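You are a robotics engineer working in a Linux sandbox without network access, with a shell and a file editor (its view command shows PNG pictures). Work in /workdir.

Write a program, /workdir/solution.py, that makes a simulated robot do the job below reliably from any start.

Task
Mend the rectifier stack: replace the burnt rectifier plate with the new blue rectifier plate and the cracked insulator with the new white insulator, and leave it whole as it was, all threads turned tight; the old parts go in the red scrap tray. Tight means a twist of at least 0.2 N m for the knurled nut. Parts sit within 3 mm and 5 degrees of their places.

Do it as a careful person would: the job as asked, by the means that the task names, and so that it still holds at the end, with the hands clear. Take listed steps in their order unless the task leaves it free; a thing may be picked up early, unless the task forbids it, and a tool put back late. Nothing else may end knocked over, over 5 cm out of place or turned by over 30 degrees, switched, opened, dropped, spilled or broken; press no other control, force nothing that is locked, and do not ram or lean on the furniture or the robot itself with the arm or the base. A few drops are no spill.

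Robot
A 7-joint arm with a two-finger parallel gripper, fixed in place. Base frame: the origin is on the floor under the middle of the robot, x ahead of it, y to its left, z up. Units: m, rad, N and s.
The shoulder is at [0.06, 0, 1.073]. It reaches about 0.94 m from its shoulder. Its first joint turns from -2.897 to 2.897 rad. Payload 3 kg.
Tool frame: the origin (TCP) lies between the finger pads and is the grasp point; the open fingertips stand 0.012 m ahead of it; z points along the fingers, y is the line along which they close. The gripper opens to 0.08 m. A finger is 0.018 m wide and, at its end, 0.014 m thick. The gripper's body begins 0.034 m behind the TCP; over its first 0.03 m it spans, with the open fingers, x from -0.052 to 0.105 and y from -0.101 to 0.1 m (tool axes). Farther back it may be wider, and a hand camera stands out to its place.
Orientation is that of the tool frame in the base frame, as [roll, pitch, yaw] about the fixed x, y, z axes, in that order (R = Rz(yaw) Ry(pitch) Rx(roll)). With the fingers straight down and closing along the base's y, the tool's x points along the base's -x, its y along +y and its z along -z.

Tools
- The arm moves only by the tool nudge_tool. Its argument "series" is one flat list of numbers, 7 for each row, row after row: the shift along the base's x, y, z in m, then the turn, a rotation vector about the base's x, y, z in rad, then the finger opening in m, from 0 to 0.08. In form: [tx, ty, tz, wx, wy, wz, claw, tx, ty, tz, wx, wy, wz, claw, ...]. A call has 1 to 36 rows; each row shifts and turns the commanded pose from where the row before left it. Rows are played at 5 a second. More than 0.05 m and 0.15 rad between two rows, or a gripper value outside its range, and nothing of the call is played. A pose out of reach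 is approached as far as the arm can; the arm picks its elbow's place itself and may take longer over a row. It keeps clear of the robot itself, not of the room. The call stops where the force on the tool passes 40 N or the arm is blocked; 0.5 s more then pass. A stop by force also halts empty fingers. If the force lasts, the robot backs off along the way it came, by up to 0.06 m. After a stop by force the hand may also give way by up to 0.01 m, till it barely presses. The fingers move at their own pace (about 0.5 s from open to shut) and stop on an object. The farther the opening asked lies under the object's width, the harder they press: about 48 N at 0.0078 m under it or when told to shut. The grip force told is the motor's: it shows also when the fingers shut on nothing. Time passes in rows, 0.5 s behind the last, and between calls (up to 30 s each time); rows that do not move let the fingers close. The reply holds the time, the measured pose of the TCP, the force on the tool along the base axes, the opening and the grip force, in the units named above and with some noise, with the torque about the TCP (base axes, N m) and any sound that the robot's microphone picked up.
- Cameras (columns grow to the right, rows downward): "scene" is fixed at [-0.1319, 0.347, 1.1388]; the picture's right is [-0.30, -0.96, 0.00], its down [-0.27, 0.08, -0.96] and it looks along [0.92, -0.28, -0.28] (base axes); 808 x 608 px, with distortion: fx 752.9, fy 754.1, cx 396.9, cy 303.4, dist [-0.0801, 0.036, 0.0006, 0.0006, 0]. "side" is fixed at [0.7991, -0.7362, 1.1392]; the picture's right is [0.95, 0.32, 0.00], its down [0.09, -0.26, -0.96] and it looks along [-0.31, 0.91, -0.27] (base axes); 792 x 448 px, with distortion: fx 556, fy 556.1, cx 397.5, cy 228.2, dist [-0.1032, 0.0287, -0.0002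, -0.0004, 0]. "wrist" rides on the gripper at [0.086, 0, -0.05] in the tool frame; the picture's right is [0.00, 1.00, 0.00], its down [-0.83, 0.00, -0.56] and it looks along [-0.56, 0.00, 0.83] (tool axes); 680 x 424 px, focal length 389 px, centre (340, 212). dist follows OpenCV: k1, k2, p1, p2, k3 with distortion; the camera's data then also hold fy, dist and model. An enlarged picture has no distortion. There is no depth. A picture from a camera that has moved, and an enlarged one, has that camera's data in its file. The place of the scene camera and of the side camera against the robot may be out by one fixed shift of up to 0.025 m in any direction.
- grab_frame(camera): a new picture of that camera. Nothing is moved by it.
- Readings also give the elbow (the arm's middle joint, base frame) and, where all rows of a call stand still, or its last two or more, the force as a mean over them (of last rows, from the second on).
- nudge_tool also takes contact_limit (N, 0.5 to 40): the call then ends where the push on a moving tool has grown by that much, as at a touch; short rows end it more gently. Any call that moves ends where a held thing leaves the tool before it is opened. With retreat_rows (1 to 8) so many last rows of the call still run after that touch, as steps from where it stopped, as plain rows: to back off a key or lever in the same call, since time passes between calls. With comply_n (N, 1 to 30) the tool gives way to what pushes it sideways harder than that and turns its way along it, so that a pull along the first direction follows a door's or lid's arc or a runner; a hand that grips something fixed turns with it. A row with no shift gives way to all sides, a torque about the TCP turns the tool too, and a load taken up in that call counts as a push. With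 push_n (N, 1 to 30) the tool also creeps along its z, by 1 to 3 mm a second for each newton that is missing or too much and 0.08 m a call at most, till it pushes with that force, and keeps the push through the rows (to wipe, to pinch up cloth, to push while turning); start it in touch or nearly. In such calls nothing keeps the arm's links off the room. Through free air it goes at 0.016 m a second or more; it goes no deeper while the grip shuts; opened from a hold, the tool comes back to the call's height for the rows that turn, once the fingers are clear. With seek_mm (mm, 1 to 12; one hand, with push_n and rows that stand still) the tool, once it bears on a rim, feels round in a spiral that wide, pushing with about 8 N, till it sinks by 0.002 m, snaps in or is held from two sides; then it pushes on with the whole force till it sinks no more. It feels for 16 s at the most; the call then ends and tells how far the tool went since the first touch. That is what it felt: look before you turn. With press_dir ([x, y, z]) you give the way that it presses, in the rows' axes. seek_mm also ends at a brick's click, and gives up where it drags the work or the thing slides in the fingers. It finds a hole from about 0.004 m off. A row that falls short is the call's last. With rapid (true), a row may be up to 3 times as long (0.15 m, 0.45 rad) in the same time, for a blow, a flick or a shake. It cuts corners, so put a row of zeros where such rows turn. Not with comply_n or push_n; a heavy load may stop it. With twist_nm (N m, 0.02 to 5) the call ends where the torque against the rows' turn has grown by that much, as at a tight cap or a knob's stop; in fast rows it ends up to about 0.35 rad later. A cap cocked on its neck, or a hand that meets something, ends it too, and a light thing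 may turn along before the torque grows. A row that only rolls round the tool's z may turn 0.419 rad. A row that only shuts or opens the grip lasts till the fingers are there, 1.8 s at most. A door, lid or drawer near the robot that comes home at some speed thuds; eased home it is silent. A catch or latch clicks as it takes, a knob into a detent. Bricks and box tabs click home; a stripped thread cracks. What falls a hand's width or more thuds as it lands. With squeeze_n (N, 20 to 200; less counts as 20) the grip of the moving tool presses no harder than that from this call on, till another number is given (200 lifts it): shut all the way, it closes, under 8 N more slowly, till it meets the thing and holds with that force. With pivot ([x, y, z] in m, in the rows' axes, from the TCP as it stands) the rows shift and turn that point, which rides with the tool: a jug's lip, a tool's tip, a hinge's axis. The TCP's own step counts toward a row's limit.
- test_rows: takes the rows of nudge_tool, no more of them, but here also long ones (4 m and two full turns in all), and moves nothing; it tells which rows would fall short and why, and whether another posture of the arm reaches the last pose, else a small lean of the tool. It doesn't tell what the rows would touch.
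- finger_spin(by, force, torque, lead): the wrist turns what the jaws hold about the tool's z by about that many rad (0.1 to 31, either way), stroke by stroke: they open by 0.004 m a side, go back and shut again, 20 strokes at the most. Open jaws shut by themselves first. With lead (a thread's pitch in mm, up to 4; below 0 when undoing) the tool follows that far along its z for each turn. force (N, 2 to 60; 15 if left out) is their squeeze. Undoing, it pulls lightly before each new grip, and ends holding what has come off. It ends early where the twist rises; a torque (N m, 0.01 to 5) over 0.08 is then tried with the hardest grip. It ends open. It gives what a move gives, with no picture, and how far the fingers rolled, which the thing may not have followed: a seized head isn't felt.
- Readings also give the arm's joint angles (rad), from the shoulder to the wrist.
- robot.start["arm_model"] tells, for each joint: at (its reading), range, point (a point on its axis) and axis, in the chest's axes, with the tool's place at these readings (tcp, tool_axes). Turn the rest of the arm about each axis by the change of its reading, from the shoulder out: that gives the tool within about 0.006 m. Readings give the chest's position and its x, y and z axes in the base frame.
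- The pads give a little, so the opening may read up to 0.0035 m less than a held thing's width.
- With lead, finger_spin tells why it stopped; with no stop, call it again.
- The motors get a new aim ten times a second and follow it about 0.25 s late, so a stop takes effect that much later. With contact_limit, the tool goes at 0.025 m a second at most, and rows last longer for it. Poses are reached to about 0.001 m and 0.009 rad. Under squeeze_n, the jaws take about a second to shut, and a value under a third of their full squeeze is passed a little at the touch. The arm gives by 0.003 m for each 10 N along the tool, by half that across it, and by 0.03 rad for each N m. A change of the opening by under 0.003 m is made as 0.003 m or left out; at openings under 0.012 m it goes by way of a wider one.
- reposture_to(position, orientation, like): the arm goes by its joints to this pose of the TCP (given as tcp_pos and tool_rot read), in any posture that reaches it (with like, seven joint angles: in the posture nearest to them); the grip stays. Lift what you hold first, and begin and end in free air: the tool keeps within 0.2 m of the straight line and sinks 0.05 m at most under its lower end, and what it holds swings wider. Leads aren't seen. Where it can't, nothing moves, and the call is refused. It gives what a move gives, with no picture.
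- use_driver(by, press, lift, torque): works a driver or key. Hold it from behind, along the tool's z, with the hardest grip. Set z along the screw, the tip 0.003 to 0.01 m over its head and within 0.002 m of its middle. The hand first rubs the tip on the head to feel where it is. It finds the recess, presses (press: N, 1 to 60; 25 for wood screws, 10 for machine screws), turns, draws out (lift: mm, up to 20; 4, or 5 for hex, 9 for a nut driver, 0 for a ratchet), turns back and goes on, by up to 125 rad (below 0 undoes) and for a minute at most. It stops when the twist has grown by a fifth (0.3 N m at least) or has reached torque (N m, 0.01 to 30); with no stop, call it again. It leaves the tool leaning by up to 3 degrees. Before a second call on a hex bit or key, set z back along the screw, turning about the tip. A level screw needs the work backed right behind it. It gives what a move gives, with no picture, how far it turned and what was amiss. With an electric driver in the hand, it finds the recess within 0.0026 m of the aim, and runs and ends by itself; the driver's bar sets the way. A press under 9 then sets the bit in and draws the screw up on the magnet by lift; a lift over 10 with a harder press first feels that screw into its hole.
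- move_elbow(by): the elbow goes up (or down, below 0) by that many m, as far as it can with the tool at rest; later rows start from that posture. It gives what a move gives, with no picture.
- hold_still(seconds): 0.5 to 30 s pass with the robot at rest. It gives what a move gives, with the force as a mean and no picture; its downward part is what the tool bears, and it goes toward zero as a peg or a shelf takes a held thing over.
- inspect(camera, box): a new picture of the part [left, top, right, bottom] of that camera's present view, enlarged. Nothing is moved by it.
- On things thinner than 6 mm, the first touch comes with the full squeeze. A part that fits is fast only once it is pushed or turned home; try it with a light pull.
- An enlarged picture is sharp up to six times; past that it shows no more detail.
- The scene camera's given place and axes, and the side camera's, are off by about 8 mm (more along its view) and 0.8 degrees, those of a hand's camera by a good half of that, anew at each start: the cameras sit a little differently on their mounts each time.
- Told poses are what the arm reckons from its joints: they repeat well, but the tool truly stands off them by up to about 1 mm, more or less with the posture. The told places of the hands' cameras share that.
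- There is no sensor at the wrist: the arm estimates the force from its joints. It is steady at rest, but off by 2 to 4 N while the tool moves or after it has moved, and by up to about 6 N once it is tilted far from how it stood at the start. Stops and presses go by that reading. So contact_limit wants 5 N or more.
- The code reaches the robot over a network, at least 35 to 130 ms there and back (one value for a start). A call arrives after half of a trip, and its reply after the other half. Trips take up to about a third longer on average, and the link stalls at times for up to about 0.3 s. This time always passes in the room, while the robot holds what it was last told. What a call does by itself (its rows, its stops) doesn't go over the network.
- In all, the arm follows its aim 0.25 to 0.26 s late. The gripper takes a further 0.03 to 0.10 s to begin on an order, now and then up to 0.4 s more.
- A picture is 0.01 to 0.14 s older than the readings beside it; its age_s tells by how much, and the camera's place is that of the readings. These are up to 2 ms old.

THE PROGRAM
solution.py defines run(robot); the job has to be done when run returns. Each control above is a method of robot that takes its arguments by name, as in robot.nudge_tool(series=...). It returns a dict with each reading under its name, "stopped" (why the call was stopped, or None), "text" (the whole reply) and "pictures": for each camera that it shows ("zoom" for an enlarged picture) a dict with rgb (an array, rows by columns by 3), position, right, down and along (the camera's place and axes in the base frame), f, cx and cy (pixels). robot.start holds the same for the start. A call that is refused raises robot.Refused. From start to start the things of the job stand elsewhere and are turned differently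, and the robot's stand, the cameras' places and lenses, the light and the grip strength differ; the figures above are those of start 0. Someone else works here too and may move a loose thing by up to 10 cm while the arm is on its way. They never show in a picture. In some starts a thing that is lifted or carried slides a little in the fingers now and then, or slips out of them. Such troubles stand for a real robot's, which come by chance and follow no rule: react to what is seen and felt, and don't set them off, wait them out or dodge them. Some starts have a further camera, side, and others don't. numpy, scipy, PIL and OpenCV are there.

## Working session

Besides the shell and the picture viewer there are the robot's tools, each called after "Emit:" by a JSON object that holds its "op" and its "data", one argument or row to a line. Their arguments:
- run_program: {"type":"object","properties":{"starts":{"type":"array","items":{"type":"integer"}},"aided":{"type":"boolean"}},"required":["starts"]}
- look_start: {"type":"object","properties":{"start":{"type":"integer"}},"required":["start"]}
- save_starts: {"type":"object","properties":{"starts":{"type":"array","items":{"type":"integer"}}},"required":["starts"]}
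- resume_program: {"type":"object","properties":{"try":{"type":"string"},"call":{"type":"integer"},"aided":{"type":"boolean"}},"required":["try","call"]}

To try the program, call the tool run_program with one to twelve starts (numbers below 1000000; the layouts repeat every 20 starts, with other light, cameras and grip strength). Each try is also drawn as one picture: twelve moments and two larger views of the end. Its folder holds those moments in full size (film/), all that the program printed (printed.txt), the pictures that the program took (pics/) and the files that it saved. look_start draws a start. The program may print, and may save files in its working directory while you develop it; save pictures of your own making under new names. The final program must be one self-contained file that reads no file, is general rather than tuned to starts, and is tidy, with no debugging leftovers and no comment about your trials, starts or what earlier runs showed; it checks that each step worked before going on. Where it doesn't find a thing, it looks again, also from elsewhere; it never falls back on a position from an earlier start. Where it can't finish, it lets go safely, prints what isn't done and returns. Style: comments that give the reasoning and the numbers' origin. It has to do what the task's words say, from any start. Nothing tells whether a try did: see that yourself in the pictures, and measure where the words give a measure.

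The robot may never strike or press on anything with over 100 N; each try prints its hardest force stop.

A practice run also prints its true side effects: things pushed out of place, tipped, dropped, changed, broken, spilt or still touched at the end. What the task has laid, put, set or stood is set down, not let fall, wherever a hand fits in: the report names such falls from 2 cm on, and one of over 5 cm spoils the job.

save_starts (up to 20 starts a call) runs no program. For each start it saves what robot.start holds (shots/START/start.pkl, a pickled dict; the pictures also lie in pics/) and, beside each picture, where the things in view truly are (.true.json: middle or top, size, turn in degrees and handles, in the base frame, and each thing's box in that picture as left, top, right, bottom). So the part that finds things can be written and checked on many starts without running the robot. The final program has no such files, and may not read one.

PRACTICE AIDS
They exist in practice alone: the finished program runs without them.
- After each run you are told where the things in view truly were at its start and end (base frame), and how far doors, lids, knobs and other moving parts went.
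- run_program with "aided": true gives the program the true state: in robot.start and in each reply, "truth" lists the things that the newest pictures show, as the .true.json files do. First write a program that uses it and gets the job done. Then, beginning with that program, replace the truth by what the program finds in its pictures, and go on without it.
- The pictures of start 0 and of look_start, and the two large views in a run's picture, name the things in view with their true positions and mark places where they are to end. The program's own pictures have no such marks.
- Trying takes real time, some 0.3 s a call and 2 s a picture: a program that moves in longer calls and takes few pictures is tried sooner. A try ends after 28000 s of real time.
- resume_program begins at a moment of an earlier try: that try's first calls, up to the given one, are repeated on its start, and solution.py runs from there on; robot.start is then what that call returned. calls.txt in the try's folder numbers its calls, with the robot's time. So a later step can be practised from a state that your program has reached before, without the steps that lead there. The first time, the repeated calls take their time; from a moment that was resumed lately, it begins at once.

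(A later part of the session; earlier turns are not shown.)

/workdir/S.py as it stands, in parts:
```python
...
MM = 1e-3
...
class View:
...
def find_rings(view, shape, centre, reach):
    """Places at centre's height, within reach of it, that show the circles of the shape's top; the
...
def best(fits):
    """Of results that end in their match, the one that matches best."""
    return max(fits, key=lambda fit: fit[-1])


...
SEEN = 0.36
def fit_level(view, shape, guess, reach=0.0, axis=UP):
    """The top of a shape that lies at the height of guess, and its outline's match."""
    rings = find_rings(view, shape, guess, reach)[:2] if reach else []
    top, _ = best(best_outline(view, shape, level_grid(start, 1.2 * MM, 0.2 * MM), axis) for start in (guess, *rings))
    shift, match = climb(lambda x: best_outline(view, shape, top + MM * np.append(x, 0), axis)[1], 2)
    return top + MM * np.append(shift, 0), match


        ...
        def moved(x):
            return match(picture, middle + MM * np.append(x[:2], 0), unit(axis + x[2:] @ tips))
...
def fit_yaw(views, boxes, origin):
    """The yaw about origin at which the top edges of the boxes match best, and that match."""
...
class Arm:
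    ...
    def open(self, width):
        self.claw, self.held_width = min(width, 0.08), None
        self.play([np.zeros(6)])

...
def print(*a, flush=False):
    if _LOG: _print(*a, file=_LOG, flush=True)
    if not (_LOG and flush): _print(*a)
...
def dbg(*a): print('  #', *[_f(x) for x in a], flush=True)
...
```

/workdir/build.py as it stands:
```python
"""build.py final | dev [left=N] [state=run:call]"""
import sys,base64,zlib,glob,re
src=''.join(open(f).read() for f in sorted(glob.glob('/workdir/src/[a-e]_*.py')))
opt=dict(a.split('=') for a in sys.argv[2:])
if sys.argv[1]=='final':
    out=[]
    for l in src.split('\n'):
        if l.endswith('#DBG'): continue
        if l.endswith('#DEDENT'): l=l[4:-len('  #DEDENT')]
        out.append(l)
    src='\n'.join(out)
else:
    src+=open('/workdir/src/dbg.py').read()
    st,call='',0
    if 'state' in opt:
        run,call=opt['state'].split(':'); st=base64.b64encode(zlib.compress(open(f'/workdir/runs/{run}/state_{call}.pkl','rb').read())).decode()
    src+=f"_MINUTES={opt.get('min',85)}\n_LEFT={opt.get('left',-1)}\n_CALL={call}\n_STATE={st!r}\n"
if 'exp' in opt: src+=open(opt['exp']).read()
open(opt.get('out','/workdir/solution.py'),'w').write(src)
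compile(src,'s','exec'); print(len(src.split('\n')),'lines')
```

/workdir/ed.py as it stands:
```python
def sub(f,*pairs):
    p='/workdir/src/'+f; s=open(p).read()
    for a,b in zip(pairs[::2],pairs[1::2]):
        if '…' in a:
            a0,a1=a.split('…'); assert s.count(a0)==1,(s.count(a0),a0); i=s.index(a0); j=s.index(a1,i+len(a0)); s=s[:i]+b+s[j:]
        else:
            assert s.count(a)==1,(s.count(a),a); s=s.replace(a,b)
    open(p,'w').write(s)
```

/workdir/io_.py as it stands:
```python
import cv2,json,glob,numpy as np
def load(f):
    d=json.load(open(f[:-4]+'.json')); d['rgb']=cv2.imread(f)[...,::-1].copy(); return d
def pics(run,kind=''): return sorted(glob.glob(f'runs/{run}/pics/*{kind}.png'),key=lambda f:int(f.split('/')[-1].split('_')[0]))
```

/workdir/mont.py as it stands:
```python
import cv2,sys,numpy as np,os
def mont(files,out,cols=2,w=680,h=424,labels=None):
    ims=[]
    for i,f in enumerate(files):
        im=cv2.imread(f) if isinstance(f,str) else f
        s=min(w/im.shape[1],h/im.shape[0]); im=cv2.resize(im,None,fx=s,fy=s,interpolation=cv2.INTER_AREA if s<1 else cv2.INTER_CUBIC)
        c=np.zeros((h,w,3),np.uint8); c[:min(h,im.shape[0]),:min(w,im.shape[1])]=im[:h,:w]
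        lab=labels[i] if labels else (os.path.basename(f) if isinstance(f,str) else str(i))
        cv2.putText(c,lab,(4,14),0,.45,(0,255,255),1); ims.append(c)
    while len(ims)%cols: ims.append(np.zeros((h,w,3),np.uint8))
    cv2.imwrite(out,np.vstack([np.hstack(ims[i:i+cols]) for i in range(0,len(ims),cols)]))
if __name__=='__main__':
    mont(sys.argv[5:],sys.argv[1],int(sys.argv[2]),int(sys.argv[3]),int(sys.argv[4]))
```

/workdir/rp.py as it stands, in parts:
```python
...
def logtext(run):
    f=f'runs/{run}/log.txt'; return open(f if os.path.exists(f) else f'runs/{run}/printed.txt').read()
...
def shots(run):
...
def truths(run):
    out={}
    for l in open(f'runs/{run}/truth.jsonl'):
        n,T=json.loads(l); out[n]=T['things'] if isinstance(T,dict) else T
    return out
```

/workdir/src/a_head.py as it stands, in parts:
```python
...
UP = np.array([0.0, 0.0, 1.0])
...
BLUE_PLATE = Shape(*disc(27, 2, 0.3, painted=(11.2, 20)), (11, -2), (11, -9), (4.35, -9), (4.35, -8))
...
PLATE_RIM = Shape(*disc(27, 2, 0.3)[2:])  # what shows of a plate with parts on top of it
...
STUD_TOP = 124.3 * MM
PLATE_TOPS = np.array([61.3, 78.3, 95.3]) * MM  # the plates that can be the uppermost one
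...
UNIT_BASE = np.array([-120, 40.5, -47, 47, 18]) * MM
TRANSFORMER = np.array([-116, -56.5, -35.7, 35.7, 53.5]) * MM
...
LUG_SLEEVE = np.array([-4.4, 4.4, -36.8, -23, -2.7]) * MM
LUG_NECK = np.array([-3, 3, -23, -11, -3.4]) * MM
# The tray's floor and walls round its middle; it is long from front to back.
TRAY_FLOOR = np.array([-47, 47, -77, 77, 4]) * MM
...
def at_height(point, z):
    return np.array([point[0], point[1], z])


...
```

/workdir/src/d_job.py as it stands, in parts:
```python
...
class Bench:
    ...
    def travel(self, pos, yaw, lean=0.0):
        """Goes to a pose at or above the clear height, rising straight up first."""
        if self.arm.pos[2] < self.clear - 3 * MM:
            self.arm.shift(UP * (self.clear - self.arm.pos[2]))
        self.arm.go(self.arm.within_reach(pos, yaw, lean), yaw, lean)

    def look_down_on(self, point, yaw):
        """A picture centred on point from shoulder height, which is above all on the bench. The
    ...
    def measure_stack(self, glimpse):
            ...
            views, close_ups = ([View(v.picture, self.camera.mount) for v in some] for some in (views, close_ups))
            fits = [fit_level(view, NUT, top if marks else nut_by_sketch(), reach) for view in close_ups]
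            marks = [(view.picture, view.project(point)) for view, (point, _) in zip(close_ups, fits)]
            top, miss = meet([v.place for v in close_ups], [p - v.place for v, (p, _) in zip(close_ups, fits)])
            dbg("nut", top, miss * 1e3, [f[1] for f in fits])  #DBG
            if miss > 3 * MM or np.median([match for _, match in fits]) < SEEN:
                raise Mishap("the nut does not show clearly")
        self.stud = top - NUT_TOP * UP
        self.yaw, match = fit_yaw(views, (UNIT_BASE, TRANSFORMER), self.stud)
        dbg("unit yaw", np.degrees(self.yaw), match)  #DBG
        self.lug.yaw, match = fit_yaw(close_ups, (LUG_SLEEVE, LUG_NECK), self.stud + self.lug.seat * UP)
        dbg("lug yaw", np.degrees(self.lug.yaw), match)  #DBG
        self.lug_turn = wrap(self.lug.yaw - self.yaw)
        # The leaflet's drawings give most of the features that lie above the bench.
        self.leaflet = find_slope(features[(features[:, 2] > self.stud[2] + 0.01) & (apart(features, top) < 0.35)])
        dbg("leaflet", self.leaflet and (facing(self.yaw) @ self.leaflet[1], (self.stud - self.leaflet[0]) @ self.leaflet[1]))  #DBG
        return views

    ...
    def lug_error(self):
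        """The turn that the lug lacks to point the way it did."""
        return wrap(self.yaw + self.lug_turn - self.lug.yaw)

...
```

```bash
cd /workdir && cat > t26.py <<'E'
# single wide view: unit yaw
from rp import *
import sys,glob,time
for run in sys.argv[1:]:
    T=truths(run); S_=shots(run)
    for s in [S_[-1],[x for x in S_ if 'tray at' in x.notes and 'burnt' in x.step][0]]:
        v=s.view; t0=time.time()
        rings=[r for z in PLATE_TOPS for r in find_rings(v,PLATE_RIM,s.stud+[.03,.02,z],0.12)[:3]]
        studs=[at_height(fit_level(v,PLATE_RIM,r)[0],s.stud[2]) for r in rings]
        F=sorted([(st,*fit_yaw([v],(UNIT_BASE,TRANSFORMER),st)) for st in studs],key=lambda f:-f[2])
        stud,yaw,m=F[0]
        print(run,(stud-s.stud)*1e3,round(np.degrees(yaw),2),round(m,2),'next',(F[1][0]-s.stud)*1e3,round(F[1][2],2),round(time.time()-t0),end=' ')
        if s is S_[-1]:
            c=[x for x in S_ if 'on stud knurled' in x.notes][-1]
            p,_=fit_level(c.view,PLATE_RIM,stud+PLATE_TOPS[2]*UP,0.01)
            ly,m3=fit_yaw([c.view],(LUG_SLEEVE,LUG_NECK),at_height(p,s.stud[2]+.1033))
            print('lug',round(np.degrees(ly),2),round(m3,2),re.findall(r'(?:unit|lug) yaw (\S+)',logtext(run))[:2],[t['yaw'] for t in T[s.call] if 'lug' in t['name']],end='')
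        print()
E
python t26.py 017_start1{40,42,48,31,53,58,52,56,45,50,57}
```

```text
Traceback (most recent call last):
  File "/workdir/t26.py", line 12, in <module>
    print(run,(stud-s.stud)*1e3,round(np.degrees(yaw),2),round(m,2),'next',(F[1][0]-s.stud)*1e3,round(F[1][2],2),round(time.time()-t0),end=' ')
    ~~~~~^^^^^^^^^^^^^^^^^^^^^^^^^^^^^^^^^^^^^^^^^^^^^^^^^^^^^^^^^^^^^^^^^^^^^^^^^^^^^^^^^^^^^^^^^^^^^^^^^^^^^^^^^^^^^^^^^^^^^^^^^^^^^^^^^^^^^^
TypeError: print() got an unexpected keyword argument 'end'
```

```bash
cd /workdir && grep -q "from builtins import print" rp.py || echo "from builtins import print" >> rp.py; python t26.py 017_start1{40,42,48,31,53,58,52,56,45,50,57}
```

```text
017_start140 [-2.42 -1.77  0.  ] 44.25 0.51 next [-63.94  62.11   0.  ] 0.34 3 lug 48.0 0.49 ['45.50', '45.75'] [-136.0, -131.0]
017_start140 [-2.85 -2.02  0.  ] 44.75 0.47 next [8.54 9.79 0.  ] 0.37 3 
017_start142 [-63.72  61.08   0.  ] -133.75 0.3 next [-69.35  47.91   0.  ] 0.27 3 lug 131.75 0.16 ['45.25', '45.75'] [-135.0, -135.0]
017_start142 [-2.41 -1.72  0.  ] 45.0 0.44 next [-14.31 -13.94   0.  ] 0.36 3 
017_start148 [2.61 0.81 0.  ] 46.25 0.47 next [-1.53 -2.68  0.  ] 0.46 3 lug 44.75 0.49 ['45.25', '45.25'] [-136.0, -135.0]
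017_start148 [-1.42 -1.56  0.  ] 44.5 0.44 next [ 9.62 10.03  0.  ] 0.37 3 
017_start131 [-0.03 -0.71  0.  ] 44.5 0.42 next [-63.09  61.85   0.  ] 0.27 3 lug 45.25 0.52 ['45.00', '45.50'] [-135.0, -135.0]
017_start131 [-1.34 -2.35  0.  ] 44.0 0.38 next [10.22  9.38  0.  ] 0.34 2 
017_start153 [ 0.6  -1.51  0.  ] 88.75 0.5 next [-88.34   0.9    0.  ] 0.34 3 lug 89.75 0.55 ['90.00', '90.00'] [-91.0, -90.0]
017_start153 [ 0.82 -0.92  0.  ] 89.0 0.45 next [ 0.79 15.81  0.  ] 0.35 2 
017_start158 [-0.57 -0.93  0.  ] 44.0 0.49 next [-62.11  62.85   0.  ] 0.31 2 lug 44.25 0.56 ['45.00', '45.50'] [-136.0, -136.0]
017_start158 [-0.56 -0.7   0.  ] 45.0 0.48 next [11.39 10.88  0.  ] 0.39 2 
017_start152 [-1.03 -1.9   0.  ] 44.25 0.5 next [-63.    61.72   0.  ] 0.33 2 lug 44.75 0.53 ['45.00', '45.50'] [-136.0, -134.0]
017_start152 [-1.25 -1.84  0.  ] 45.0 0.46 next [-12.77 -14.21   0.  ] 0.37 2 
017_start156 [-1.08 -1.83  0.  ] 44.5 0.49 next [1.67 0.6  0.  ] 0.48 2 lug 44.75 0.52 ['45.00', '45.25'] [-135.0, -135.0]
017_start156 [-1.35 -1.66  0.  ] 44.75 0.45 next [-15.55 -14.43   0.  ] 0.36 2 
017_start145 [-0.66 -1.32  0.  ] -0.25 0.48 next [-13.64  81.56   0.  ] 0.3 2 lug 0.25 0.56 ['0.0000', '0.7500'] [-180.0, -180.0]
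017_start145 [-0.03 -0.44  0.  ] -0.5 0.48 next [-16.9   -0.36   0.  ] 0.36 2 
017_start150 [ 0.25 -0.91  0.  ] 44.5 0.49 next [25.06 25.15  0.  ] 0.29 2 lug 45.25 0.53 ['45.00', '45.00'] [-135.0, -135.0]
017_start150 [-0.68 -1.31  0.  ] 43.5 0.45 next [-12.56 -13.11   0.  ] 0.38 2 
017_start157 [ 0.09 -1.23  0.  ] 44.5 0.46 next [-61.    63.42   0.  ] 0.33 3 lug 43.5 0.55 ['45.25', '45.50'] [-135.0, -137.0]
017_start157 [-1.32 -1.78  0.  ] 44.75 0.48 next [10.6  10.44  0.  ] 0.38 2 
```

```bash
cd /workdir && python - <<'E'
from ed import sub
sub('d_job.py',
'''    def visit_stack(self, from_afar=False):…            self.travel(tip + 0.02''','''    def locate_unit(self, yaw):
        """Looks for the unit after it was moved. Its outline tells the stack from a loose plate."""
        view = self.look_down_on(self.stud, yaw)
        studs = [at_height(ring, self.stud[2])
                 for z in PLATE_TOPS for ring in find_rings(view, BLUE_PLATE, self.stud + z * UP, 0.12)[:6]]
        stud, yaw, match = best((stud, *fit_yaw([view], UNIT, stud)) for stud in (self.stud, *studs))
        dbg("unit again", stud, yaw, match)  #DBG
        if match > SEEN:
            self.stud, self.yaw = stud, yaw

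    def visit_stack(self):
        """Measures the stud's place anew, since the unit stands loose, and returns the close-up.
        From 2 cm beyond the stud and 4.5 cm above it, the camera sees it past any held part."""
        for turn in (None, 0.0, 0.6, -0.6):
            if turn is not None:
                self.locate_unit(self.yaw + turn)
            tip = self.stud + STUD_TOP * UP
''',
'''        """Whether a new look shows it off by more…    def not_in_tray''','''        """Whether new looks at it and the unit show it off by over 3 of the task's 5 degrees."""
        close_up = self.visit_stack()
        self.lug.yaw, match = fit_yaw([close_up], LUG_TAB, self.stud + self.lug.seat * UP)
        self.yaw, _ = fit_yaw([self.look_down_on(self.stud, self.yaw)], UNIT, self.stud)
        dbg("final lug yaw", np.degrees(self.lug.yaw), np.degrees(self.yaw), np.degrees(self.lug_error()), match)  #DBG
        return match > SEEN and abs(self.lug_error()) > np.radians(3)

''')
s=open('src/d_job.py').read().replace('(LUG_SLEEVE, LUG_NECK)','LUG_TAB').replace('(UNIT_BASE, TRANSFORMER),','UNIT,'); open('src/d_job.py','w').write(s)
sub('a_head.py','''# The tray's floor''','''# The boxes whose top edges show how the unit and the lug are turned.
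UNIT, LUG_TAB = (UNIT_BASE, TRANSFORMER), (LUG_SLEEVE, LUG_NECK)
# The tray's floor''')
E
python build.py dev out=S.py; sed -i 's/find_rings(v,PLATE_RIM,s.stud+\[.03,.02,z\],0.12)\[:3\]/find_rings(v,BLUE_PLATE,s.stud+[.03,.02,z],0.12)[:6]/; s/at_height(fit_level(v,PLATE_RIM,r)\[0\],/at_height(r,/' t26.py; python t26.py 017_start1{40,42,48,31,53,45} | cut -c1-100; python build.py dev min=75 exp=x6.py
```

```text
1577 lines
017_start140 [-4.5  -5.88  0.  ] 41.75 0.32 next [133.6 -35.5   0. ] 0.26 5 lug 48.0 0.5 ['45.50', '
017_start140 [-1.46 -0.7   0.  ] 45.0 0.48 next [105.35  88.73   0.  ] 0.24 5 
017_start142 [-1.69 -3.58  0.  ] 43.75 0.43 next [-3.56 -5.75  0.  ] 0.36 5 lug 45.0 0.55 ['45.25', 
017_start142 [-2.17 -1.45  0.  ] 45.25 0.45 next [-15.09 -14.62   0.  ] 0.36 5 
017_start148 [-3.31 -4.79  0.  ] 42.0 0.38 next [-0.69 -4.85  0.  ] 0.33 5 lug 44.75 0.49 ['45.25', 
017_start148 [-64.85  61.13   0.  ] -132.25 0.25 next [ 93.86 140.36   0.  ] 0.25 5 
017_start131 [-2.12 -1.17  0.  ] 43.5 0.37 next [145.35 -43.51   0.  ] 0.26 5 lug 45.0 0.52 ['45.00'
017_start131 [-1.06 -2.07  0.  ] 44.25 0.39 next [12.4  10.78  0.  ] 0.31 5 
017_start153 [123.22 -44.65   0.  ] -92.5 0.32 next [-2.53 26.2   0.  ] 0.29 5 lug -180.0 0.0 ['90.0
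017_start153 [ 0.66 -0.37  0.  ] 89.25 0.46 next [-83.27  48.52   0.  ] 0.24 5 
017_start145 [-3.17 -0.36  0.  ] -1.5 0.43 next [12.15 -0.95  0.  ] 0.34 5 lug 0.25 0.56 ['0.0000', 
017_start145 [ 0.55 -0.2   0.  ] -0.5 0.49 next [-17.63   0.29   0.  ] 0.38 5 
1619 lines
```

```bash
cd /workdir && python - <<'E'
from ed import sub
s=open('src/d_job.py').read()
if 'itertools.product((PLATE_RIM' not in s:
  sub('d_job.py',
'''        studs = [at_height(ring, self.stud[2])
                 for z in PLATE_TOPS for ring in find_rings(view, BLUE_PLATE, self.stud + z * UP, 0.12)[:6]]
''','''        studs = [at_height(fit_level(view, PLATE_RIM, ring, 6 * MM)[0], self.stud[2])
                 for shape, z in itertools.product((PLATE_RIM, BLUE_PLATE), PLATE_TOPS)
                 for ring in find_rings(view, shape, self.stud + z * UP, 0.12)[:4]]
''')
E
python build.py dev out=S.py; python build.py dev min=75 exp=x6.py
```

```text
1578 lines
1620 lines
```

Emit:
{"op": "run_program", "data": {
  "starts": [160,161,163,164,165,166,167,169,171,174,175,179],
  "aided": true
}}

```text
start 160: the program ran to its end; ended at 2234 s after 1103 calls; force stops 1, the hardest at 40 N; side effects: none; picture: runs/018_start160/film.png
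truly, at the start (base frame, m): black terminal lug middle [0.701, 0.114, 0.772], turned -135.0 degrees; blue rectifier plate middle [0.711, 0.124, 0.78], turned -45.0 degrees; copper spacer middle [0.711, 0.124, 0.789], turned -45.0 degrees; blue rectifier plate middle [0.711, 0.124, 0.797], turned -45.0 degrees; copper spacer middle [0.711, 0.124, 0.806], turned -45.0 degrees; blue rectifier plate middle [0.603, -0.027, 0.744], turned -74.0 degrees; copper spacer middle [0.711, 0.124, 0.823], turned -45.0 degrees; blue rectifier plate middle [0.711, 0.124, 0.831], turned -45.0 degrees; red terminal lug middle [0.701, 0.114, 0.84], turned -135.0 degrees; white insulator middle [0.519, 0.229, 0.744], turned -104.0 degrees; knurled nut middle [0.711, 0.124, 0.859], turned -45.0 degrees; burnt rectifier plate middle [0.711, 0.124, 0.814], turned -45.0 degrees; cracked insulator middle [0.711, 0.124, 0.848], turned -45.0 degrees; scrap top [0.799, 0.007, 0.744], turned -45.0 degrees; grey power unit middle [0.682, 0.152, 0.802], turned -45.0 degrees; leaflet middle [0.835, 0.283, 0.873], turned -45.0 degrees
truly, at the end (base frame, m): 
FAILED 172 the hand cannot get at the knurled nut
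FAILED 658 the hand cannot get at the copper spacer
FAILED 936 the white insulator could not be put in its place
FAILED 1103 the upper blue plate could not be put in its place
nut nut KNURLED NUT lug lug lug lug lug lug COPPER SPACER WHITE INSULATOR UPPER BLUE PLATE

start 161: the program ran to its end; ended at 1284 s after 618 calls; force stops 0; side effects: none; picture: runs/018_start161/film.png
truly, at the start (base frame, m): black terminal lug middle [0.465, 0.626, 0.772], turned -90.0 degrees; blue rectifier plate middle [0.465, 0.64, 0.78], turned 0.0 degrees; copper spacer middle [0.465, 0.64, 0.789], turned 0.0 degrees; blue rectifier plate middle [0.465, 0.64, 0.797], turned 0.0 degrees; copper spacer middle [0.465, 0.64, 0.806], turned 0.0 degrees; blue rectifier plate middle [0.362, 0.446, 0.744], turned -49.0 degrees; copper spacer middle [0.465, 0.64, 0.823], turned 0.0 degrees; blue rectifier plate middle [0.465, 0.64, 0.831], turned 0.0 degrees; red terminal lug middle [0.465, 0.626, 0.84], turned -90.0 degrees; white insulator middle [0.331, 0.542, 0.744], turned -106.0 degrees; knurled nut middle [0.465, 0.64, 0.859], turned 0.0 degrees; burnt rectifier plate middle [0.465, 0.64, 0.814], turned 0.0 degrees; cracked insulator middle [0.465, 0.64, 0.848], turned 0.0 degrees; scrap top [0.61, 0.62, 0.744], turned 0.0 degrees; grey power unit middle [0.425, 0.64, 0.802], turned 0.0 degrees
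truly, at the end (base frame, m): black terminal lug middle [0.465, 0.626, 0.772], turned -91.0 degrees; blue rectifier plate middle [0.465, 0.639, 0.78], turned 0.0 degrees; copper spacer middle [0.465, 0.639, 0.789], turned 0.0 degrees; blue rectifier plate middle [0.465, 0.639, 0.797], turned 0.0 degrees; copper spacer middle [0.465, 0.639, 0.806], turned 0.0 degrees; blue rectifier plate middle [0.362, 0.446, 0.744], turned -50.0 degrees; copper spacer middle [0.465, 0.639, 0.823], turned 0.0 degrees; blue rectifier plate middle [0.465, 0.639, 0.831], turned 5.0 degrees; red terminal lug middle [0.449, 0.485, 0.744], turned 78.0 degrees; white insulator middle [0.329, 0.541, 0.744], turned -109.0 degrees; knurled nut middle [0.414, 0.531, 0.747], turned 54.0 degrees; burnt rectifier plate middle [0.466, 0.64, 0.814], turned 1.0 degrees; cracked insulator middle [0.611, 0.57, 0.748], turned 0.0 degrees; scrap top [0.612, 0.62, 0.744], turned 0.0 degrees; grey power unit middle [0.425, 0.64, 0.802], turned 0.0 degrees; red scrap tray middle [0.612, 0.62, 0.754], turned 0.0 degrees
FAILED 612 there is no free place for the red terminal lug
Not done: park the knurled nut.
Not done: scrap the cracked insulator.
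Not done: park the red terminal lug.
Not done: park the upper blue plate.
Not done: park the copper spacer.
Not done: scrap the burnt plate.
Not done: stack the new blue plate.
Not done: stack the copper spacer.
Not done: stack the upper blue plate.
Not done: stack the red terminal lug.
Not done: stack the white insulator.
Not done: stack the knurled nut.

start 163: the program ran to its end; ended at 1828 s after 884 calls; force stops 0; side effects: sr scrap was pushed out of place; picture: runs/018_start163/film.png
truly, at the start (base frame, m): black terminal lug middle [0.63, 0.185, 0.772], turned -135.0 degrees; blue rectifier plate middle [0.64, 0.195, 0.78], turned -45.0 degrees; copper spacer middle [0.64, 0.195, 0.789], turned -45.0 degrees; blue rectifier plate middle [0.64, 0.195, 0.797], turned -45.0 degrees; copper spacer middle [0.64, 0.195, 0.806], turned -45.0 degrees; blue rectifier plate middle [0.448, 0.106, 0.744], turned -81.0 degrees; copper spacer middle [0.64, 0.195, 0.823], turned -45.0 degrees; blue rectifier plate middle [0.64, 0.195, 0.831], turned -45.0 degrees; red terminal lug middle [0.63, 0.185, 0.84], turned -135.0 degrees; white insulator middle [0.584, 0.071, 0.744], turned 14.0 degrees; knurled nut middle [0.64, 0.195, 0.859], turned -45.0 degrees; burnt rectifier plate middle [0.64, 0.195, 0.814], turned -45.0 degrees; cracked insulator middle [0.64, 0.195, 0.848], turned -45.0 degrees; scrap top [0.728, 0.078, 0.744], turned -45.0 degrees; round red badge middle [0.7, -0.169, 0.747], turned 55.0 degrees; large brown knob middle [0.747, -0.217, 0.75], turned 155.0 degrees
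truly, at the end (base frame, m): black terminal lug middle [0.63, 0.185, 0.772], turned -135.0 degrees; blue rectifier plate middle [0.64, 0.195, 0.78], turned -45.0 degrees; copper spacer middle [0.64, 0.195, 0.789], turned -45.0 degrees; blue rectifier plate middle [0.64, 0.195, 0.797], turned -45.0 degrees; copper spacer middle [0.64, 0.195, 0.806], turned -45.0 degrees; blue rectifier plate middle [0.448, 0.106, 0.744], turned -81.0 degrees; copper spacer middle [0.51, 0.175, 0.744], turned -77.0 degrees; blue rectifier plate middle [0.734, 0.136, 0.744], turned 91.0 degrees; red terminal lug middle [0.431, 0.275, 0.744], turned -135.0 degrees; white insulator middle [0.59, 0.065, 0.744], turned -8.0 degrees; knurled nut middle [0.548, 0.115, 0.747], turned -119.0 degrees; burnt rectifier plate middle [0.64, 0.195, 0.814], turned -43.0 degrees; cracked insulator middle [0.718, 0.007, 0.748], turned -64.0 degrees; scrap top [0.764, 0.025, 0.744], turned -64.0 degrees; red scrap tray middle [0.764, 0.025, 0.754], turned -64.0 degrees; leaflet middle [0.749, 0.339, 0.873], turned -45.0 degrees
FAILED 884 the upper blue plate could not be put in its place
nut nut nut nut lug lug lug lug lug lug spacer spacer spacer spacer insulator UPPER BLUE PLATE

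start 164: the program ran to its end; ended at 1195 s after 557 calls; force stops 0; side effects: none; picture: runs/018_start164/film.png
truly, at the start (base frame, m): black terminal lug middle [0.701, 0.256, 0.772], turned -135.0 degrees; blue rectifier plate middle [0.711, 0.265, 0.78], turned -45.0 degrees; copper spacer middle [0.711, 0.265, 0.789], turned -45.0 degrees; blue rectifier plate middle [0.711, 0.265, 0.797], turned -45.0 degrees; copper spacer middle [0.711, 0.265, 0.806], turned -45.0 degrees; blue rectifier plate middle [0.5, 0.203, 0.744], turned 68.0 degrees; copper spacer middle [0.711, 0.265, 0.823], turned -45.0 degrees; blue rectifier plate middle [0.711, 0.265, 0.831], turned -45.0 degrees; red terminal lug middle [0.701, 0.256, 0.84], turned -135.0 degrees; white insulator middle [0.563, 0.338, 0.744], turned 89.0 degrees; knurled nut middle [0.711, 0.265, 0.859], turned -45.0 degrees; burnt rectifier plate middle [0.711, 0.265, 0.814], turned -45.0 degrees; cracked insulator middle [0.711, 0.265, 0.848], turned -45.0 degrees; scrap top [0.799, 0.149, 0.744], turned -45.0 degrees; grey power unit middle [0.682, 0.294, 0.802], turned -45.0 degrees
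truly, at the end (base frame, m): black terminal lug middle [0.701, 0.255, 0.772], turned -135.0 degrees; blue rectifier plate middle [0.711, 0.265, 0.78], turned -45.0 degrees; copper spacer middle [0.711, 0.265, 0.789], turned -45.0 degrees; blue rectifier plate middle [0.711, 0.265, 0.797], turned -45.0 degrees; copper spacer middle [0.711, 0.265, 0.806], turned -45.0 degrees; blue rectifier plate middle [0.5, 0.203, 0.744], turned 68.0 degrees; copper spacer middle [0.711, 0.265, 0.822], turned -45.0 degrees; blue rectifier plate middle [0.71, 0.265, 0.832], turned -44.0 degrees; red terminal lug middle [0.719, 0.246, 0.838], turned -140.0 degrees; white insulator middle [0.746, 0.32, 0.754], turned -131.0 degrees; knurled nut middle [0.677, 0.257, 0.767], turned -48.0 degrees; burnt rectifier plate middle [0.711, 0.265, 0.814], turned -45.0 degrees; cracked insulator middle [0.762, 0.116, 0.748], turned -45.0 degrees; scrap top [0.799, 0.149, 0.744], turned -45.0 degrees; grey power unit middle [0.682, 0.293, 0.802], turned -45.0 degrees; leaflet middle [0.852, 0.408, 0.873], turned -46.0 degrees
FAILED 235 the knurled nut was not found
FAILED 486 the stack is no longer to be seen
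FAILED 500 the stack is no longer to be seen
FAILED 514 the stack is no longer to be seen
FAILED 543 the stack is no longer to be seen
FAILED 557 the stack is no longer to be seen
nut nut nut KNURLED NUT lug lug lug lug RED TERMINAL LUG UPPER BLUE PLATE COPPER SPACER WHITE INSULATOR UPPER BLUE PLATE

start 165: the program ran to its end; ended at 2559 s after 1073 calls; force stops 0; side effects: none; picture: runs/018_start165/film.png
truly, at the start (base frame, m): black terminal lug middle [0.526, -0.465, 0.772], turned -180.0 degrees; blue rectifier plate middle [0.54, -0.465, 0.78], turned -90.0 degrees; copper spacer middle [0.54, -0.465, 0.789], turned -90.0 degrees; blue rectifier plate middle [0.54, -0.465, 0.797], turned -90.0 degrees; copper spacer middle [0.54, -0.465, 0.806], turned -90.0 degrees; blue rectifier plate middle [0.36, -0.505, 0.744], turned 42.0 degrees; copper spacer middle [0.54, -0.465, 0.823], turned -90.0 degrees; blue rectifier plate middle [0.54, -0.465, 0.831], turned -90.0 degrees; red terminal lug middle [0.526, -0.465, 0.84], turned -180.0 degrees; white insulator middle [0.433, -0.483, 0.744], turned -161.0 degrees; knurled nut middle [0.54, -0.465, 0.859], turned -90.0 degrees; burnt rectifier plate middle [0.54, -0.465, 0.814], turned -90.0 degrees; cracked insulator middle [0.54, -0.465, 0.848], turned -90.0 degrees; scrap top [0.52, -0.61, 0.744], turned -90.0 degrees
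truly, at the end (base frame, m): black terminal lug middle [0.527, -0.465, 0.772], turned -180.0 degrees; blue rectifier plate middle [0.54, -0.465, 0.78], turned -90.0 degrees; copper spacer middle [0.54, -0.465, 0.789], turned -90.0 degrees; blue rectifier plate middle [0.54, -0.465, 0.797], turned -90.0 degrees; copper spacer middle [0.54, -0.465, 0.806], turned -90.0 degrees; blue rectifier plate middle [0.359, -0.507, 0.744], turned 42.0 degrees; copper spacer middle [0.469, -0.448, 0.75], turned 122.0 degrees; blue rectifier plate middle [0.445, -0.373, 0.744], turned 88.0 degrees; red terminal lug middle [0.395, -0.305, 0.744], turned -180.0 degrees; white insulator middle [0.476, -0.347, 0.744], turned 177.0 degrees; knurled nut middle [0.479, -0.432, 0.747], turned 163.0 degrees; burnt rectifier plate middle [0.54, -0.465, 0.814], turned -90.0 degrees; cracked insulator middle [0.475, -0.645, 0.748], turned -80.0 degrees; scrap top [0.522, -0.639, 0.744], turned -81.0 degrees; red scrap tray middle [0.522, -0.639, 0.754], turned -81.0 degrees; round red badge middle [0.325, -0.765, 0.747], turned 10.0 degrees
FAILED 215 the knurled nut could not be put in its place
FAILED 872 the copper spacer could not be put in its place
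FAILED 1073 the upper blue plate was not found
KNURLED NUT lug lug lug lug lug lug spacer COPPER SPACER insulator UPPER BLUE PLATE

start 166: the program ran to its end; ended at 1825 s after 945 calls; force stops 0; side effects: none; picture: runs/018_start166/film.png
truly, at the start (base frame, m): black terminal lug middle [0.807, 0.22, 0.772], turned -135.0 degrees; blue rectifier plate middle [0.817, 0.23, 0.78], turned -45.0 degrees; copper spacer middle [0.817, 0.23, 0.789], turned -45.0 degrees; blue rectifier plate middle [0.817, 0.23, 0.797], turned -45.0 degrees; copper spacer middle [0.817, 0.23, 0.806], turned -45.0 degrees; blue rectifier plate middle [0.721, 0.155, 0.744], turned -50.0 degrees; copper spacer middle [0.817, 0.23, 0.823], turned -45.0 degrees; blue rectifier plate middle [0.817, 0.23, 0.831], turned -45.0 degrees; red terminal lug middle [0.807, 0.22, 0.84], turned -135.0 degrees; white insulator middle [0.598, 0.175, 0.744], turned -68.0 degrees; knurled nut middle [0.817, 0.23, 0.859], turned -45.0 degrees; burnt rectifier plate middle [0.817, 0.23, 0.814], turned -45.0 degrees; cracked insulator middle [0.817, 0.23, 0.848], turned -45.0 degrees; scrap top [0.905, 0.113, 0.744], turned -45.0 degrees
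truly, at the end (base frame, m): black terminal lug middle [0.806, 0.218, 0.772], turned -136.0 degrees; blue rectifier plate middle [0.815, 0.227, 0.78], turned -47.0 degrees; copper spacer middle [0.815, 0.227, 0.789], turned -47.0 degrees; blue rectifier plate middle [0.815, 0.227, 0.797], turned -47.0 degrees; copper spacer middle [0.816, 0.227, 0.806], turned -47.0 degrees; blue rectifier plate middle [0.627, 0.198, 0.744], turned -71.0 degrees; copper spacer middle [0.777, 0.027, 0.744], turned -125.0 degrees; blue rectifier plate middle [0.725, 0.091, 0.744], turned -129.0 degrees; red terminal lug middle [0.844, 0.151, 0.749], turned -132.0 degrees; white insulator middle [0.567, 0.258, 0.744], turned 173.0 degrees; knurled nut middle [0.839, 0.318, 0.752], turned -54.0 degrees; burnt rectifier plate middle [0.816, 0.227, 0.814], turned -47.0 degrees; cracked insulator middle [0.852, 0.077, 0.748], turned -43.0 degrees; scrap top [0.885, 0.112, 0.744], turned -41.0 degrees; grey power unit middle [0.788, 0.256, 0.802], turned -46.0 degrees; red scrap tray middle [0.885, 0.112, 0.754], turned -41.0 degrees
FAILED 77 the hand cannot get at the knurled nut
FAILED 529 the hand cannot get at the red terminal lug
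KNURLED NUT lug lug lug lug lug RED TERMINAL LUG spacer spacer spacer spacer insulator plate plate

start 167: the program ran to its end; ended at 3224 s after 1449 calls; force stops 1, the hardest at 40 N; side effects: sr scrap was pushed out of place; picture: runs/018_start167/film.png
truly, at the start (base frame, m): black terminal lug middle [0.701, 0.114, 0.772], turned -135.0 degrees; blue rectifier plate middle [0.711, 0.124, 0.78], turned -45.0 degrees; copper spacer middle [0.711, 0.124, 0.789], turned -45.0 degrees; blue rectifier plate middle [0.711, 0.124, 0.797], turned -45.0 degrees; copper spacer middle [0.711, 0.124, 0.806], turned -45.0 degrees; blue rectifier plate middle [0.611, 0.29, 0.744], turned -26.0 degrees; copper spacer middle [0.711, 0.124, 0.823], turned -45.0 degrees; blue rectifier plate middle [0.711, 0.124, 0.831], turned -45.0 degrees; red terminal lug middle [0.701, 0.114, 0.84], turned -135.0 degrees; white insulator middle [0.583, 0.217, 0.744], turned 16.0 degrees; knurled nut middle [0.711, 0.124, 0.859], turned -45.0 degrees; burnt rectifier plate middle [0.711, 0.124, 0.814], turned -45.0 degrees; cracked insulator middle [0.711, 0.124, 0.848], turned -45.0 degrees; scrap top [0.603, 0.063, 0.744], turned -138.0 degrees
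truly, at the end (base frame, m): black terminal lug middle [0.722, 0.127, 0.772], turned -125.0 degrees; blue rectifier plate middle [0.729, 0.138, 0.78], turned -35.0 degrees; copper spacer middle [0.729, 0.138, 0.789], turned -35.0 degrees; blue rectifier plate middle [0.729, 0.138, 0.797], turned -35.0 degrees; copper spacer middle [0.729, 0.138, 0.806], turned -35.0 degrees; blue rectifier plate middle [0.611, 0.29, 0.744], turned -26.0 degrees; copper spacer middle [0.804, 0.15, 0.748], turned 101.0 degrees; blue rectifier plate middle [0.912, -0.018, 0.744], turned 134.0 degrees; red terminal lug middle [0.834, 0.136, 0.744], turned -36.0 degrees; white insulator middle [0.733, 0.067, 0.754], turned -134.0 degrees; knurled nut middle [0.698, 0.062, 0.747], turned 17.0 degrees; burnt rectifier plate middle [0.729, 0.138, 0.814], turned -32.0 degrees; cracked insulator middle [0.781, -0.055, 0.744], turned 19.0 degrees; scrap top [0.627, 0.016, 0.744], turned -137.0 degrees; plywood trim tray middle [0.998, -0.208, 0.758], turned -45.0 degrees; leaflet middle [1.167, -0.049, 0.873], turned -45.0 degrees
FAILED 362 the knurled nut was not found
FAILED 611 the hand cannot get at the red terminal lug
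FAILED 1179 the copper spacer could not be put in its place
FAILED 1449 the upper blue plate could not be put in its place
nut nut KNURLED NUT lug lug lug RED TERMINAL LUG spacer spacer COPPER SPACER insulator UPPER BLUE PLATE

start 169: the program ran to its end; ended at 1965 s after 886 calls; force stops 0; side effects: sr lug red on the floor; picture: runs/018_start169/film.png
truly, at the start (base frame, m): black terminal lug middle [0.736, 0.15, 0.772], turned -135.0 degrees; blue rectifier plate middle [0.746, 0.159, 0.78], turned -45.0 degrees; copper spacer middle [0.746, 0.159, 0.789], turned -45.0 degrees; blue rectifier plate middle [0.746, 0.159, 0.797], turned -45.0 degrees; copper spacer middle [0.746, 0.159, 0.806], turned -45.0 degrees; blue rectifier plate middle [0.674, 0.007, 0.744], turned -140.0 degrees; copper spacer middle [0.746, 0.159, 0.823], turned -45.0 degrees; blue rectifier plate middle [0.746, 0.159, 0.831], turned -45.0 degrees; red terminal lug middle [0.736, 0.15, 0.84], turned -135.0 degrees; white insulator middle [0.641, 0.291, 0.744], turned 20.0 degrees; knurled nut middle [0.746, 0.159, 0.859], turned -45.0 degrees; burnt rectifier plate middle [0.746, 0.159, 0.814], turned -45.0 degrees; cracked insulator middle [0.746, 0.159, 0.848], turned -45.0 degrees; scrap top [0.834, 0.043, 0.744], turned -45.0 degrees
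truly, at the end (base frame, m): 
FAILED 465 the red terminal lug was not found
FAILED 886 the hand cannot get at the upper blue plate
nut nut nut nut RED TERMINAL LUG spacer spacer spacer spacer insulator plate UPPER BLUE PLATE

start 171: the program ran to its end; ended at 2048 s after 939 calls; force stops 1, the hardest at 40 N; side effects: none; picture: runs/018_start171/film.png
truly, at the start (base frame, m): black terminal lug middle [0.595, 0.15, 0.772], turned -135.0 degrees; blue rectifier plate middle [0.605, 0.159, 0.78], turned -45.0 degrees; copper spacer middle [0.605, 0.159, 0.789], turned -45.0 degrees; blue rectifier plate middle [0.605, 0.159, 0.797], turned -45.0 degrees; copper spacer middle [0.605, 0.159, 0.806], turned -45.0 degrees; blue rectifier plate middle [0.508, 0.003, 0.744], turned 158.0 degrees; copper spacer middle [0.605, 0.159, 0.823], turned -45.0 degrees; blue rectifier plate middle [0.605, 0.159, 0.831], turned -45.0 degrees; red terminal lug middle [0.595, 0.15, 0.84], turned -135.0 degrees; white insulator middle [0.42, 0.232, 0.744], turned 95.0 degrees; knurled nut middle [0.605, 0.159, 0.859], turned -45.0 degrees; burnt rectifier plate middle [0.605, 0.159, 0.814], turned -45.0 degrees; cracked insulator middle [0.605, 0.159, 0.848], turned -45.0 degrees; scrap top [0.693, 0.042, 0.744], turned -45.0 degrees; grey power unit middle [0.576, 0.187, 0.802], turned -45.0 degrees; red scrap tray middle [0.693, 0.042, 0.754], turned -45.0 degrees
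truly, at the end (base frame, m): 
FAILED 242 the knurled nut could not be put in its place
FAILED 430 the hand cannot get at the red terminal lug
FAILED 744 the copper spacer could not be put in its place
FAILED 939 the upper blue plate could not be put in its place
nut KNURLED NUT lug lug lug RED TERMINAL LUG spacer spacer spacer COPPER SPACER insulator UPPER BLUE PLATE

start 174: the program ran to its end; ended at 1573 s after 843 calls; force stops 0; side effects: none; picture: runs/018_start174/film.png
truly, at the start (base frame, m): black terminal lug middle [0.701, 0.114, 0.772], turned -135.0 degrees; blue rectifier plate middle [0.711, 0.124, 0.78], turned -45.0 degrees; copper spacer middle [0.711, 0.124, 0.789], turned -45.0 degrees; blue rectifier plate middle [0.711, 0.124, 0.797], turned -45.0 degrees; copper spacer middle [0.711, 0.124, 0.806], turned -45.0 degrees; blue rectifier plate middle [0.543, 0.269, 0.744], turned -58.0 degrees; copper spacer middle [0.711, 0.124, 0.823], turned -45.0 degrees; blue rectifier plate middle [0.711, 0.124, 0.831], turned -45.0 degrees; red terminal lug middle [0.701, 0.114, 0.84], turned -135.0 degrees; white insulator middle [0.655, -0.052, 0.744], turned -71.0 degrees; knurled nut middle [0.711, 0.124, 0.859], turned -45.0 degrees; burnt rectifier plate middle [0.711, 0.124, 0.814], turned -45.0 degrees; cracked insulator middle [0.711, 0.124, 0.848], turned -45.0 degrees; scrap top [0.799, 0.007, 0.744], turned -45.0 degrees; grey power unit middle [0.682, 0.152, 0.802], turned -45.0 degrees
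truly, at the end (base frame, m): black terminal lug middle [0.702, 0.113, 0.772], turned -135.0 degrees; blue rectifier plate middle [0.711, 0.123, 0.78], turned -45.0 degrees; copper spacer middle [0.711, 0.123, 0.789], turned -45.0 degrees; blue rectifier plate middle [0.711, 0.123, 0.797], turned -45.0 degrees; copper spacer middle [0.711, 0.123, 0.806], turned -46.0 degrees; blue rectifier plate middle [0.543, 0.269, 0.744], turned -58.0 degrees; copper spacer middle [0.683, 0.06, 0.75], turned -47.0 degrees; blue rectifier plate middle [0.571, 0.033, 0.744], turned -38.0 degrees; red terminal lug middle [0.522, 0.103, 0.744], turned -136.0 degrees; white insulator middle [0.711, 0.123, 0.823], turned -51.0 degrees; knurled nut middle [0.727, 0.195, 0.747], turned -161.0 degrees; burnt rectifier plate middle [0.712, 0.123, 0.814], turned -46.0 degrees; cracked insulator middle [0.766, -0.027, 0.748], turned -51.0 degrees; scrap top [0.799, 0.007, 0.744], turned -45.0 degrees; grey power unit middle [0.683, 0.151, 0.802], turned -45.0 degrees; red scrap tray middle [0.799, 0.007, 0.754], turned -45.0 degrees
FAILED 215 the hand cannot get at the knurled nut
FAILED 617 the copper spacer was not found
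FAILED 775 the white insulator could not be put in its place
nut nut nut KNURLED NUT lug lug lug lug lug lug COPPER SPACER WHITE INSULATOR plate plate

start 175: the program ran to its end; ended at 1815 s after 819 calls; force stops 2, the hardest at 40 N; side effects: none; picture: runs/018_start175/film.png
truly, at the start (base frame, m): black terminal lug middle [0.701, 0.114, 0.772], turned -135.0 degrees; blue rectifier plate middle [0.711, 0.124, 0.78], turned -45.0 degrees; copper spacer middle [0.711, 0.124, 0.789], turned -45.0 degrees; blue rectifier plate middle [0.711, 0.124, 0.797], turned -45.0 degrees; copper spacer middle [0.711, 0.124, 0.806], turned -45.0 degrees; blue rectifier plate middle [0.536, 0.238, 0.744], turned 58.0 degrees; copper spacer middle [0.711, 0.124, 0.823], turned -45.0 degrees; blue rectifier plate middle [0.711, 0.124, 0.831], turned -45.0 degrees; red terminal lug middle [0.701, 0.114, 0.84], turned -135.0 degrees; white insulator middle [0.589, 0.099, 0.744], turned 48.0 degrees; knurled nut middle [0.711, 0.124, 0.859], turned -45.0 degrees; burnt rectifier plate middle [0.711, 0.124, 0.814], turned -45.0 degrees; cracked insulator middle [0.711, 0.124, 0.848], turned -45.0 degrees; scrap top [0.799, 0.007, 0.744], turned -45.0 degrees
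truly, at the end (base frame, m): 
FAILED 276 the knurled nut could not be put in its place
FAILED 483 the red terminal lug could not be put in its place
FAILED 696 the copper spacer could not be put in its place
nut nut KNURLED NUT RED TERMINAL LUG spacer COPPER SPACER insulator plate plate

start 179: the program ran to its end; ended at 1706 s after 829 calls; force stops 0; side effects: none; picture: runs/018_start179/film.png
truly, at the start (base frame, m): black terminal lug middle [0.772, 0.185, 0.772], turned -135.0 degrees; blue rectifier plate middle [0.781, 0.195, 0.78], turned -45.0 degrees; copper spacer middle [0.781, 0.195, 0.789], turned -45.0 degrees; blue rectifier plate middle [0.781, 0.195, 0.797], turned -45.0 degrees; copper spacer middle [0.781, 0.195, 0.806], turned -45.0 degrees; blue rectifier plate middle [0.516, 0.188, 0.744], turned -11.0 degrees; copper spacer middle [0.781, 0.195, 0.823], turned -45.0 degrees; blue rectifier plate middle [0.781, 0.195, 0.831], turned -45.0 degrees; red terminal lug middle [0.772, 0.185, 0.84], turned -135.0 degrees; white insulator middle [0.639, 0.134, 0.744], turned 122.0 degrees; knurled nut middle [0.781, 0.195, 0.859], turned -45.0 degrees; burnt rectifier plate middle [0.781, 0.195, 0.814], turned -45.0 degrees; cracked insulator middle [0.781, 0.195, 0.848], turned -45.0 degrees; scrap top [0.87, 0.078, 0.744], turned -45.0 degrees
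truly, at the end (base frame, m): black terminal lug middle [0.771, 0.185, 0.772], turned -135.0 degrees; blue rectifier plate middle [0.781, 0.194, 0.78], turned -45.0 degrees; copper spacer middle [0.781, 0.194, 0.789], turned -45.0 degrees; blue rectifier plate middle [0.781, 0.194, 0.797], turned -45.0 degrees; copper spacer middle [0.781, 0.194, 0.806], turned -45.0 degrees; blue rectifier plate middle [0.516, 0.188, 0.744], turned -11.0 degrees; copper spacer middle [0.782, 0.3, 0.744], turned 106.0 degrees; blue rectifier plate middle [0.692, 0.066, 0.744], turned -106.0 degrees; red terminal lug middle [0.853, 0.223, 0.755], turned -134.0 degrees; white insulator middle [0.579, 0.123, 0.744], turned -65.0 degrees; knurled nut middle [0.741, 0.151, 0.75], turned -115.0 degrees; burnt rectifier plate middle [0.781, 0.194, 0.814], turned -45.0 degrees; cracked insulator middle [0.832, 0.043, 0.748], turned -57.0 degrees; scrap top [0.87, 0.078, 0.744], turned -45.0 degrees; grey power unit middle [0.753, 0.223, 0.802], turned -45.0 degrees; red scrap tray middle [0.87, 0.078, 0.754], turned -45.0 degrees
FAILED 323 the knurled nut could not be put in its place
FAILED 583 the hand cannot get at the red terminal lug
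FAILED 658 the hand cannot get at the copper spacer
nut nut nut KNURLED NUT lug lug RED TERMINAL LUG COPPER SPACER insulator plate plate
```

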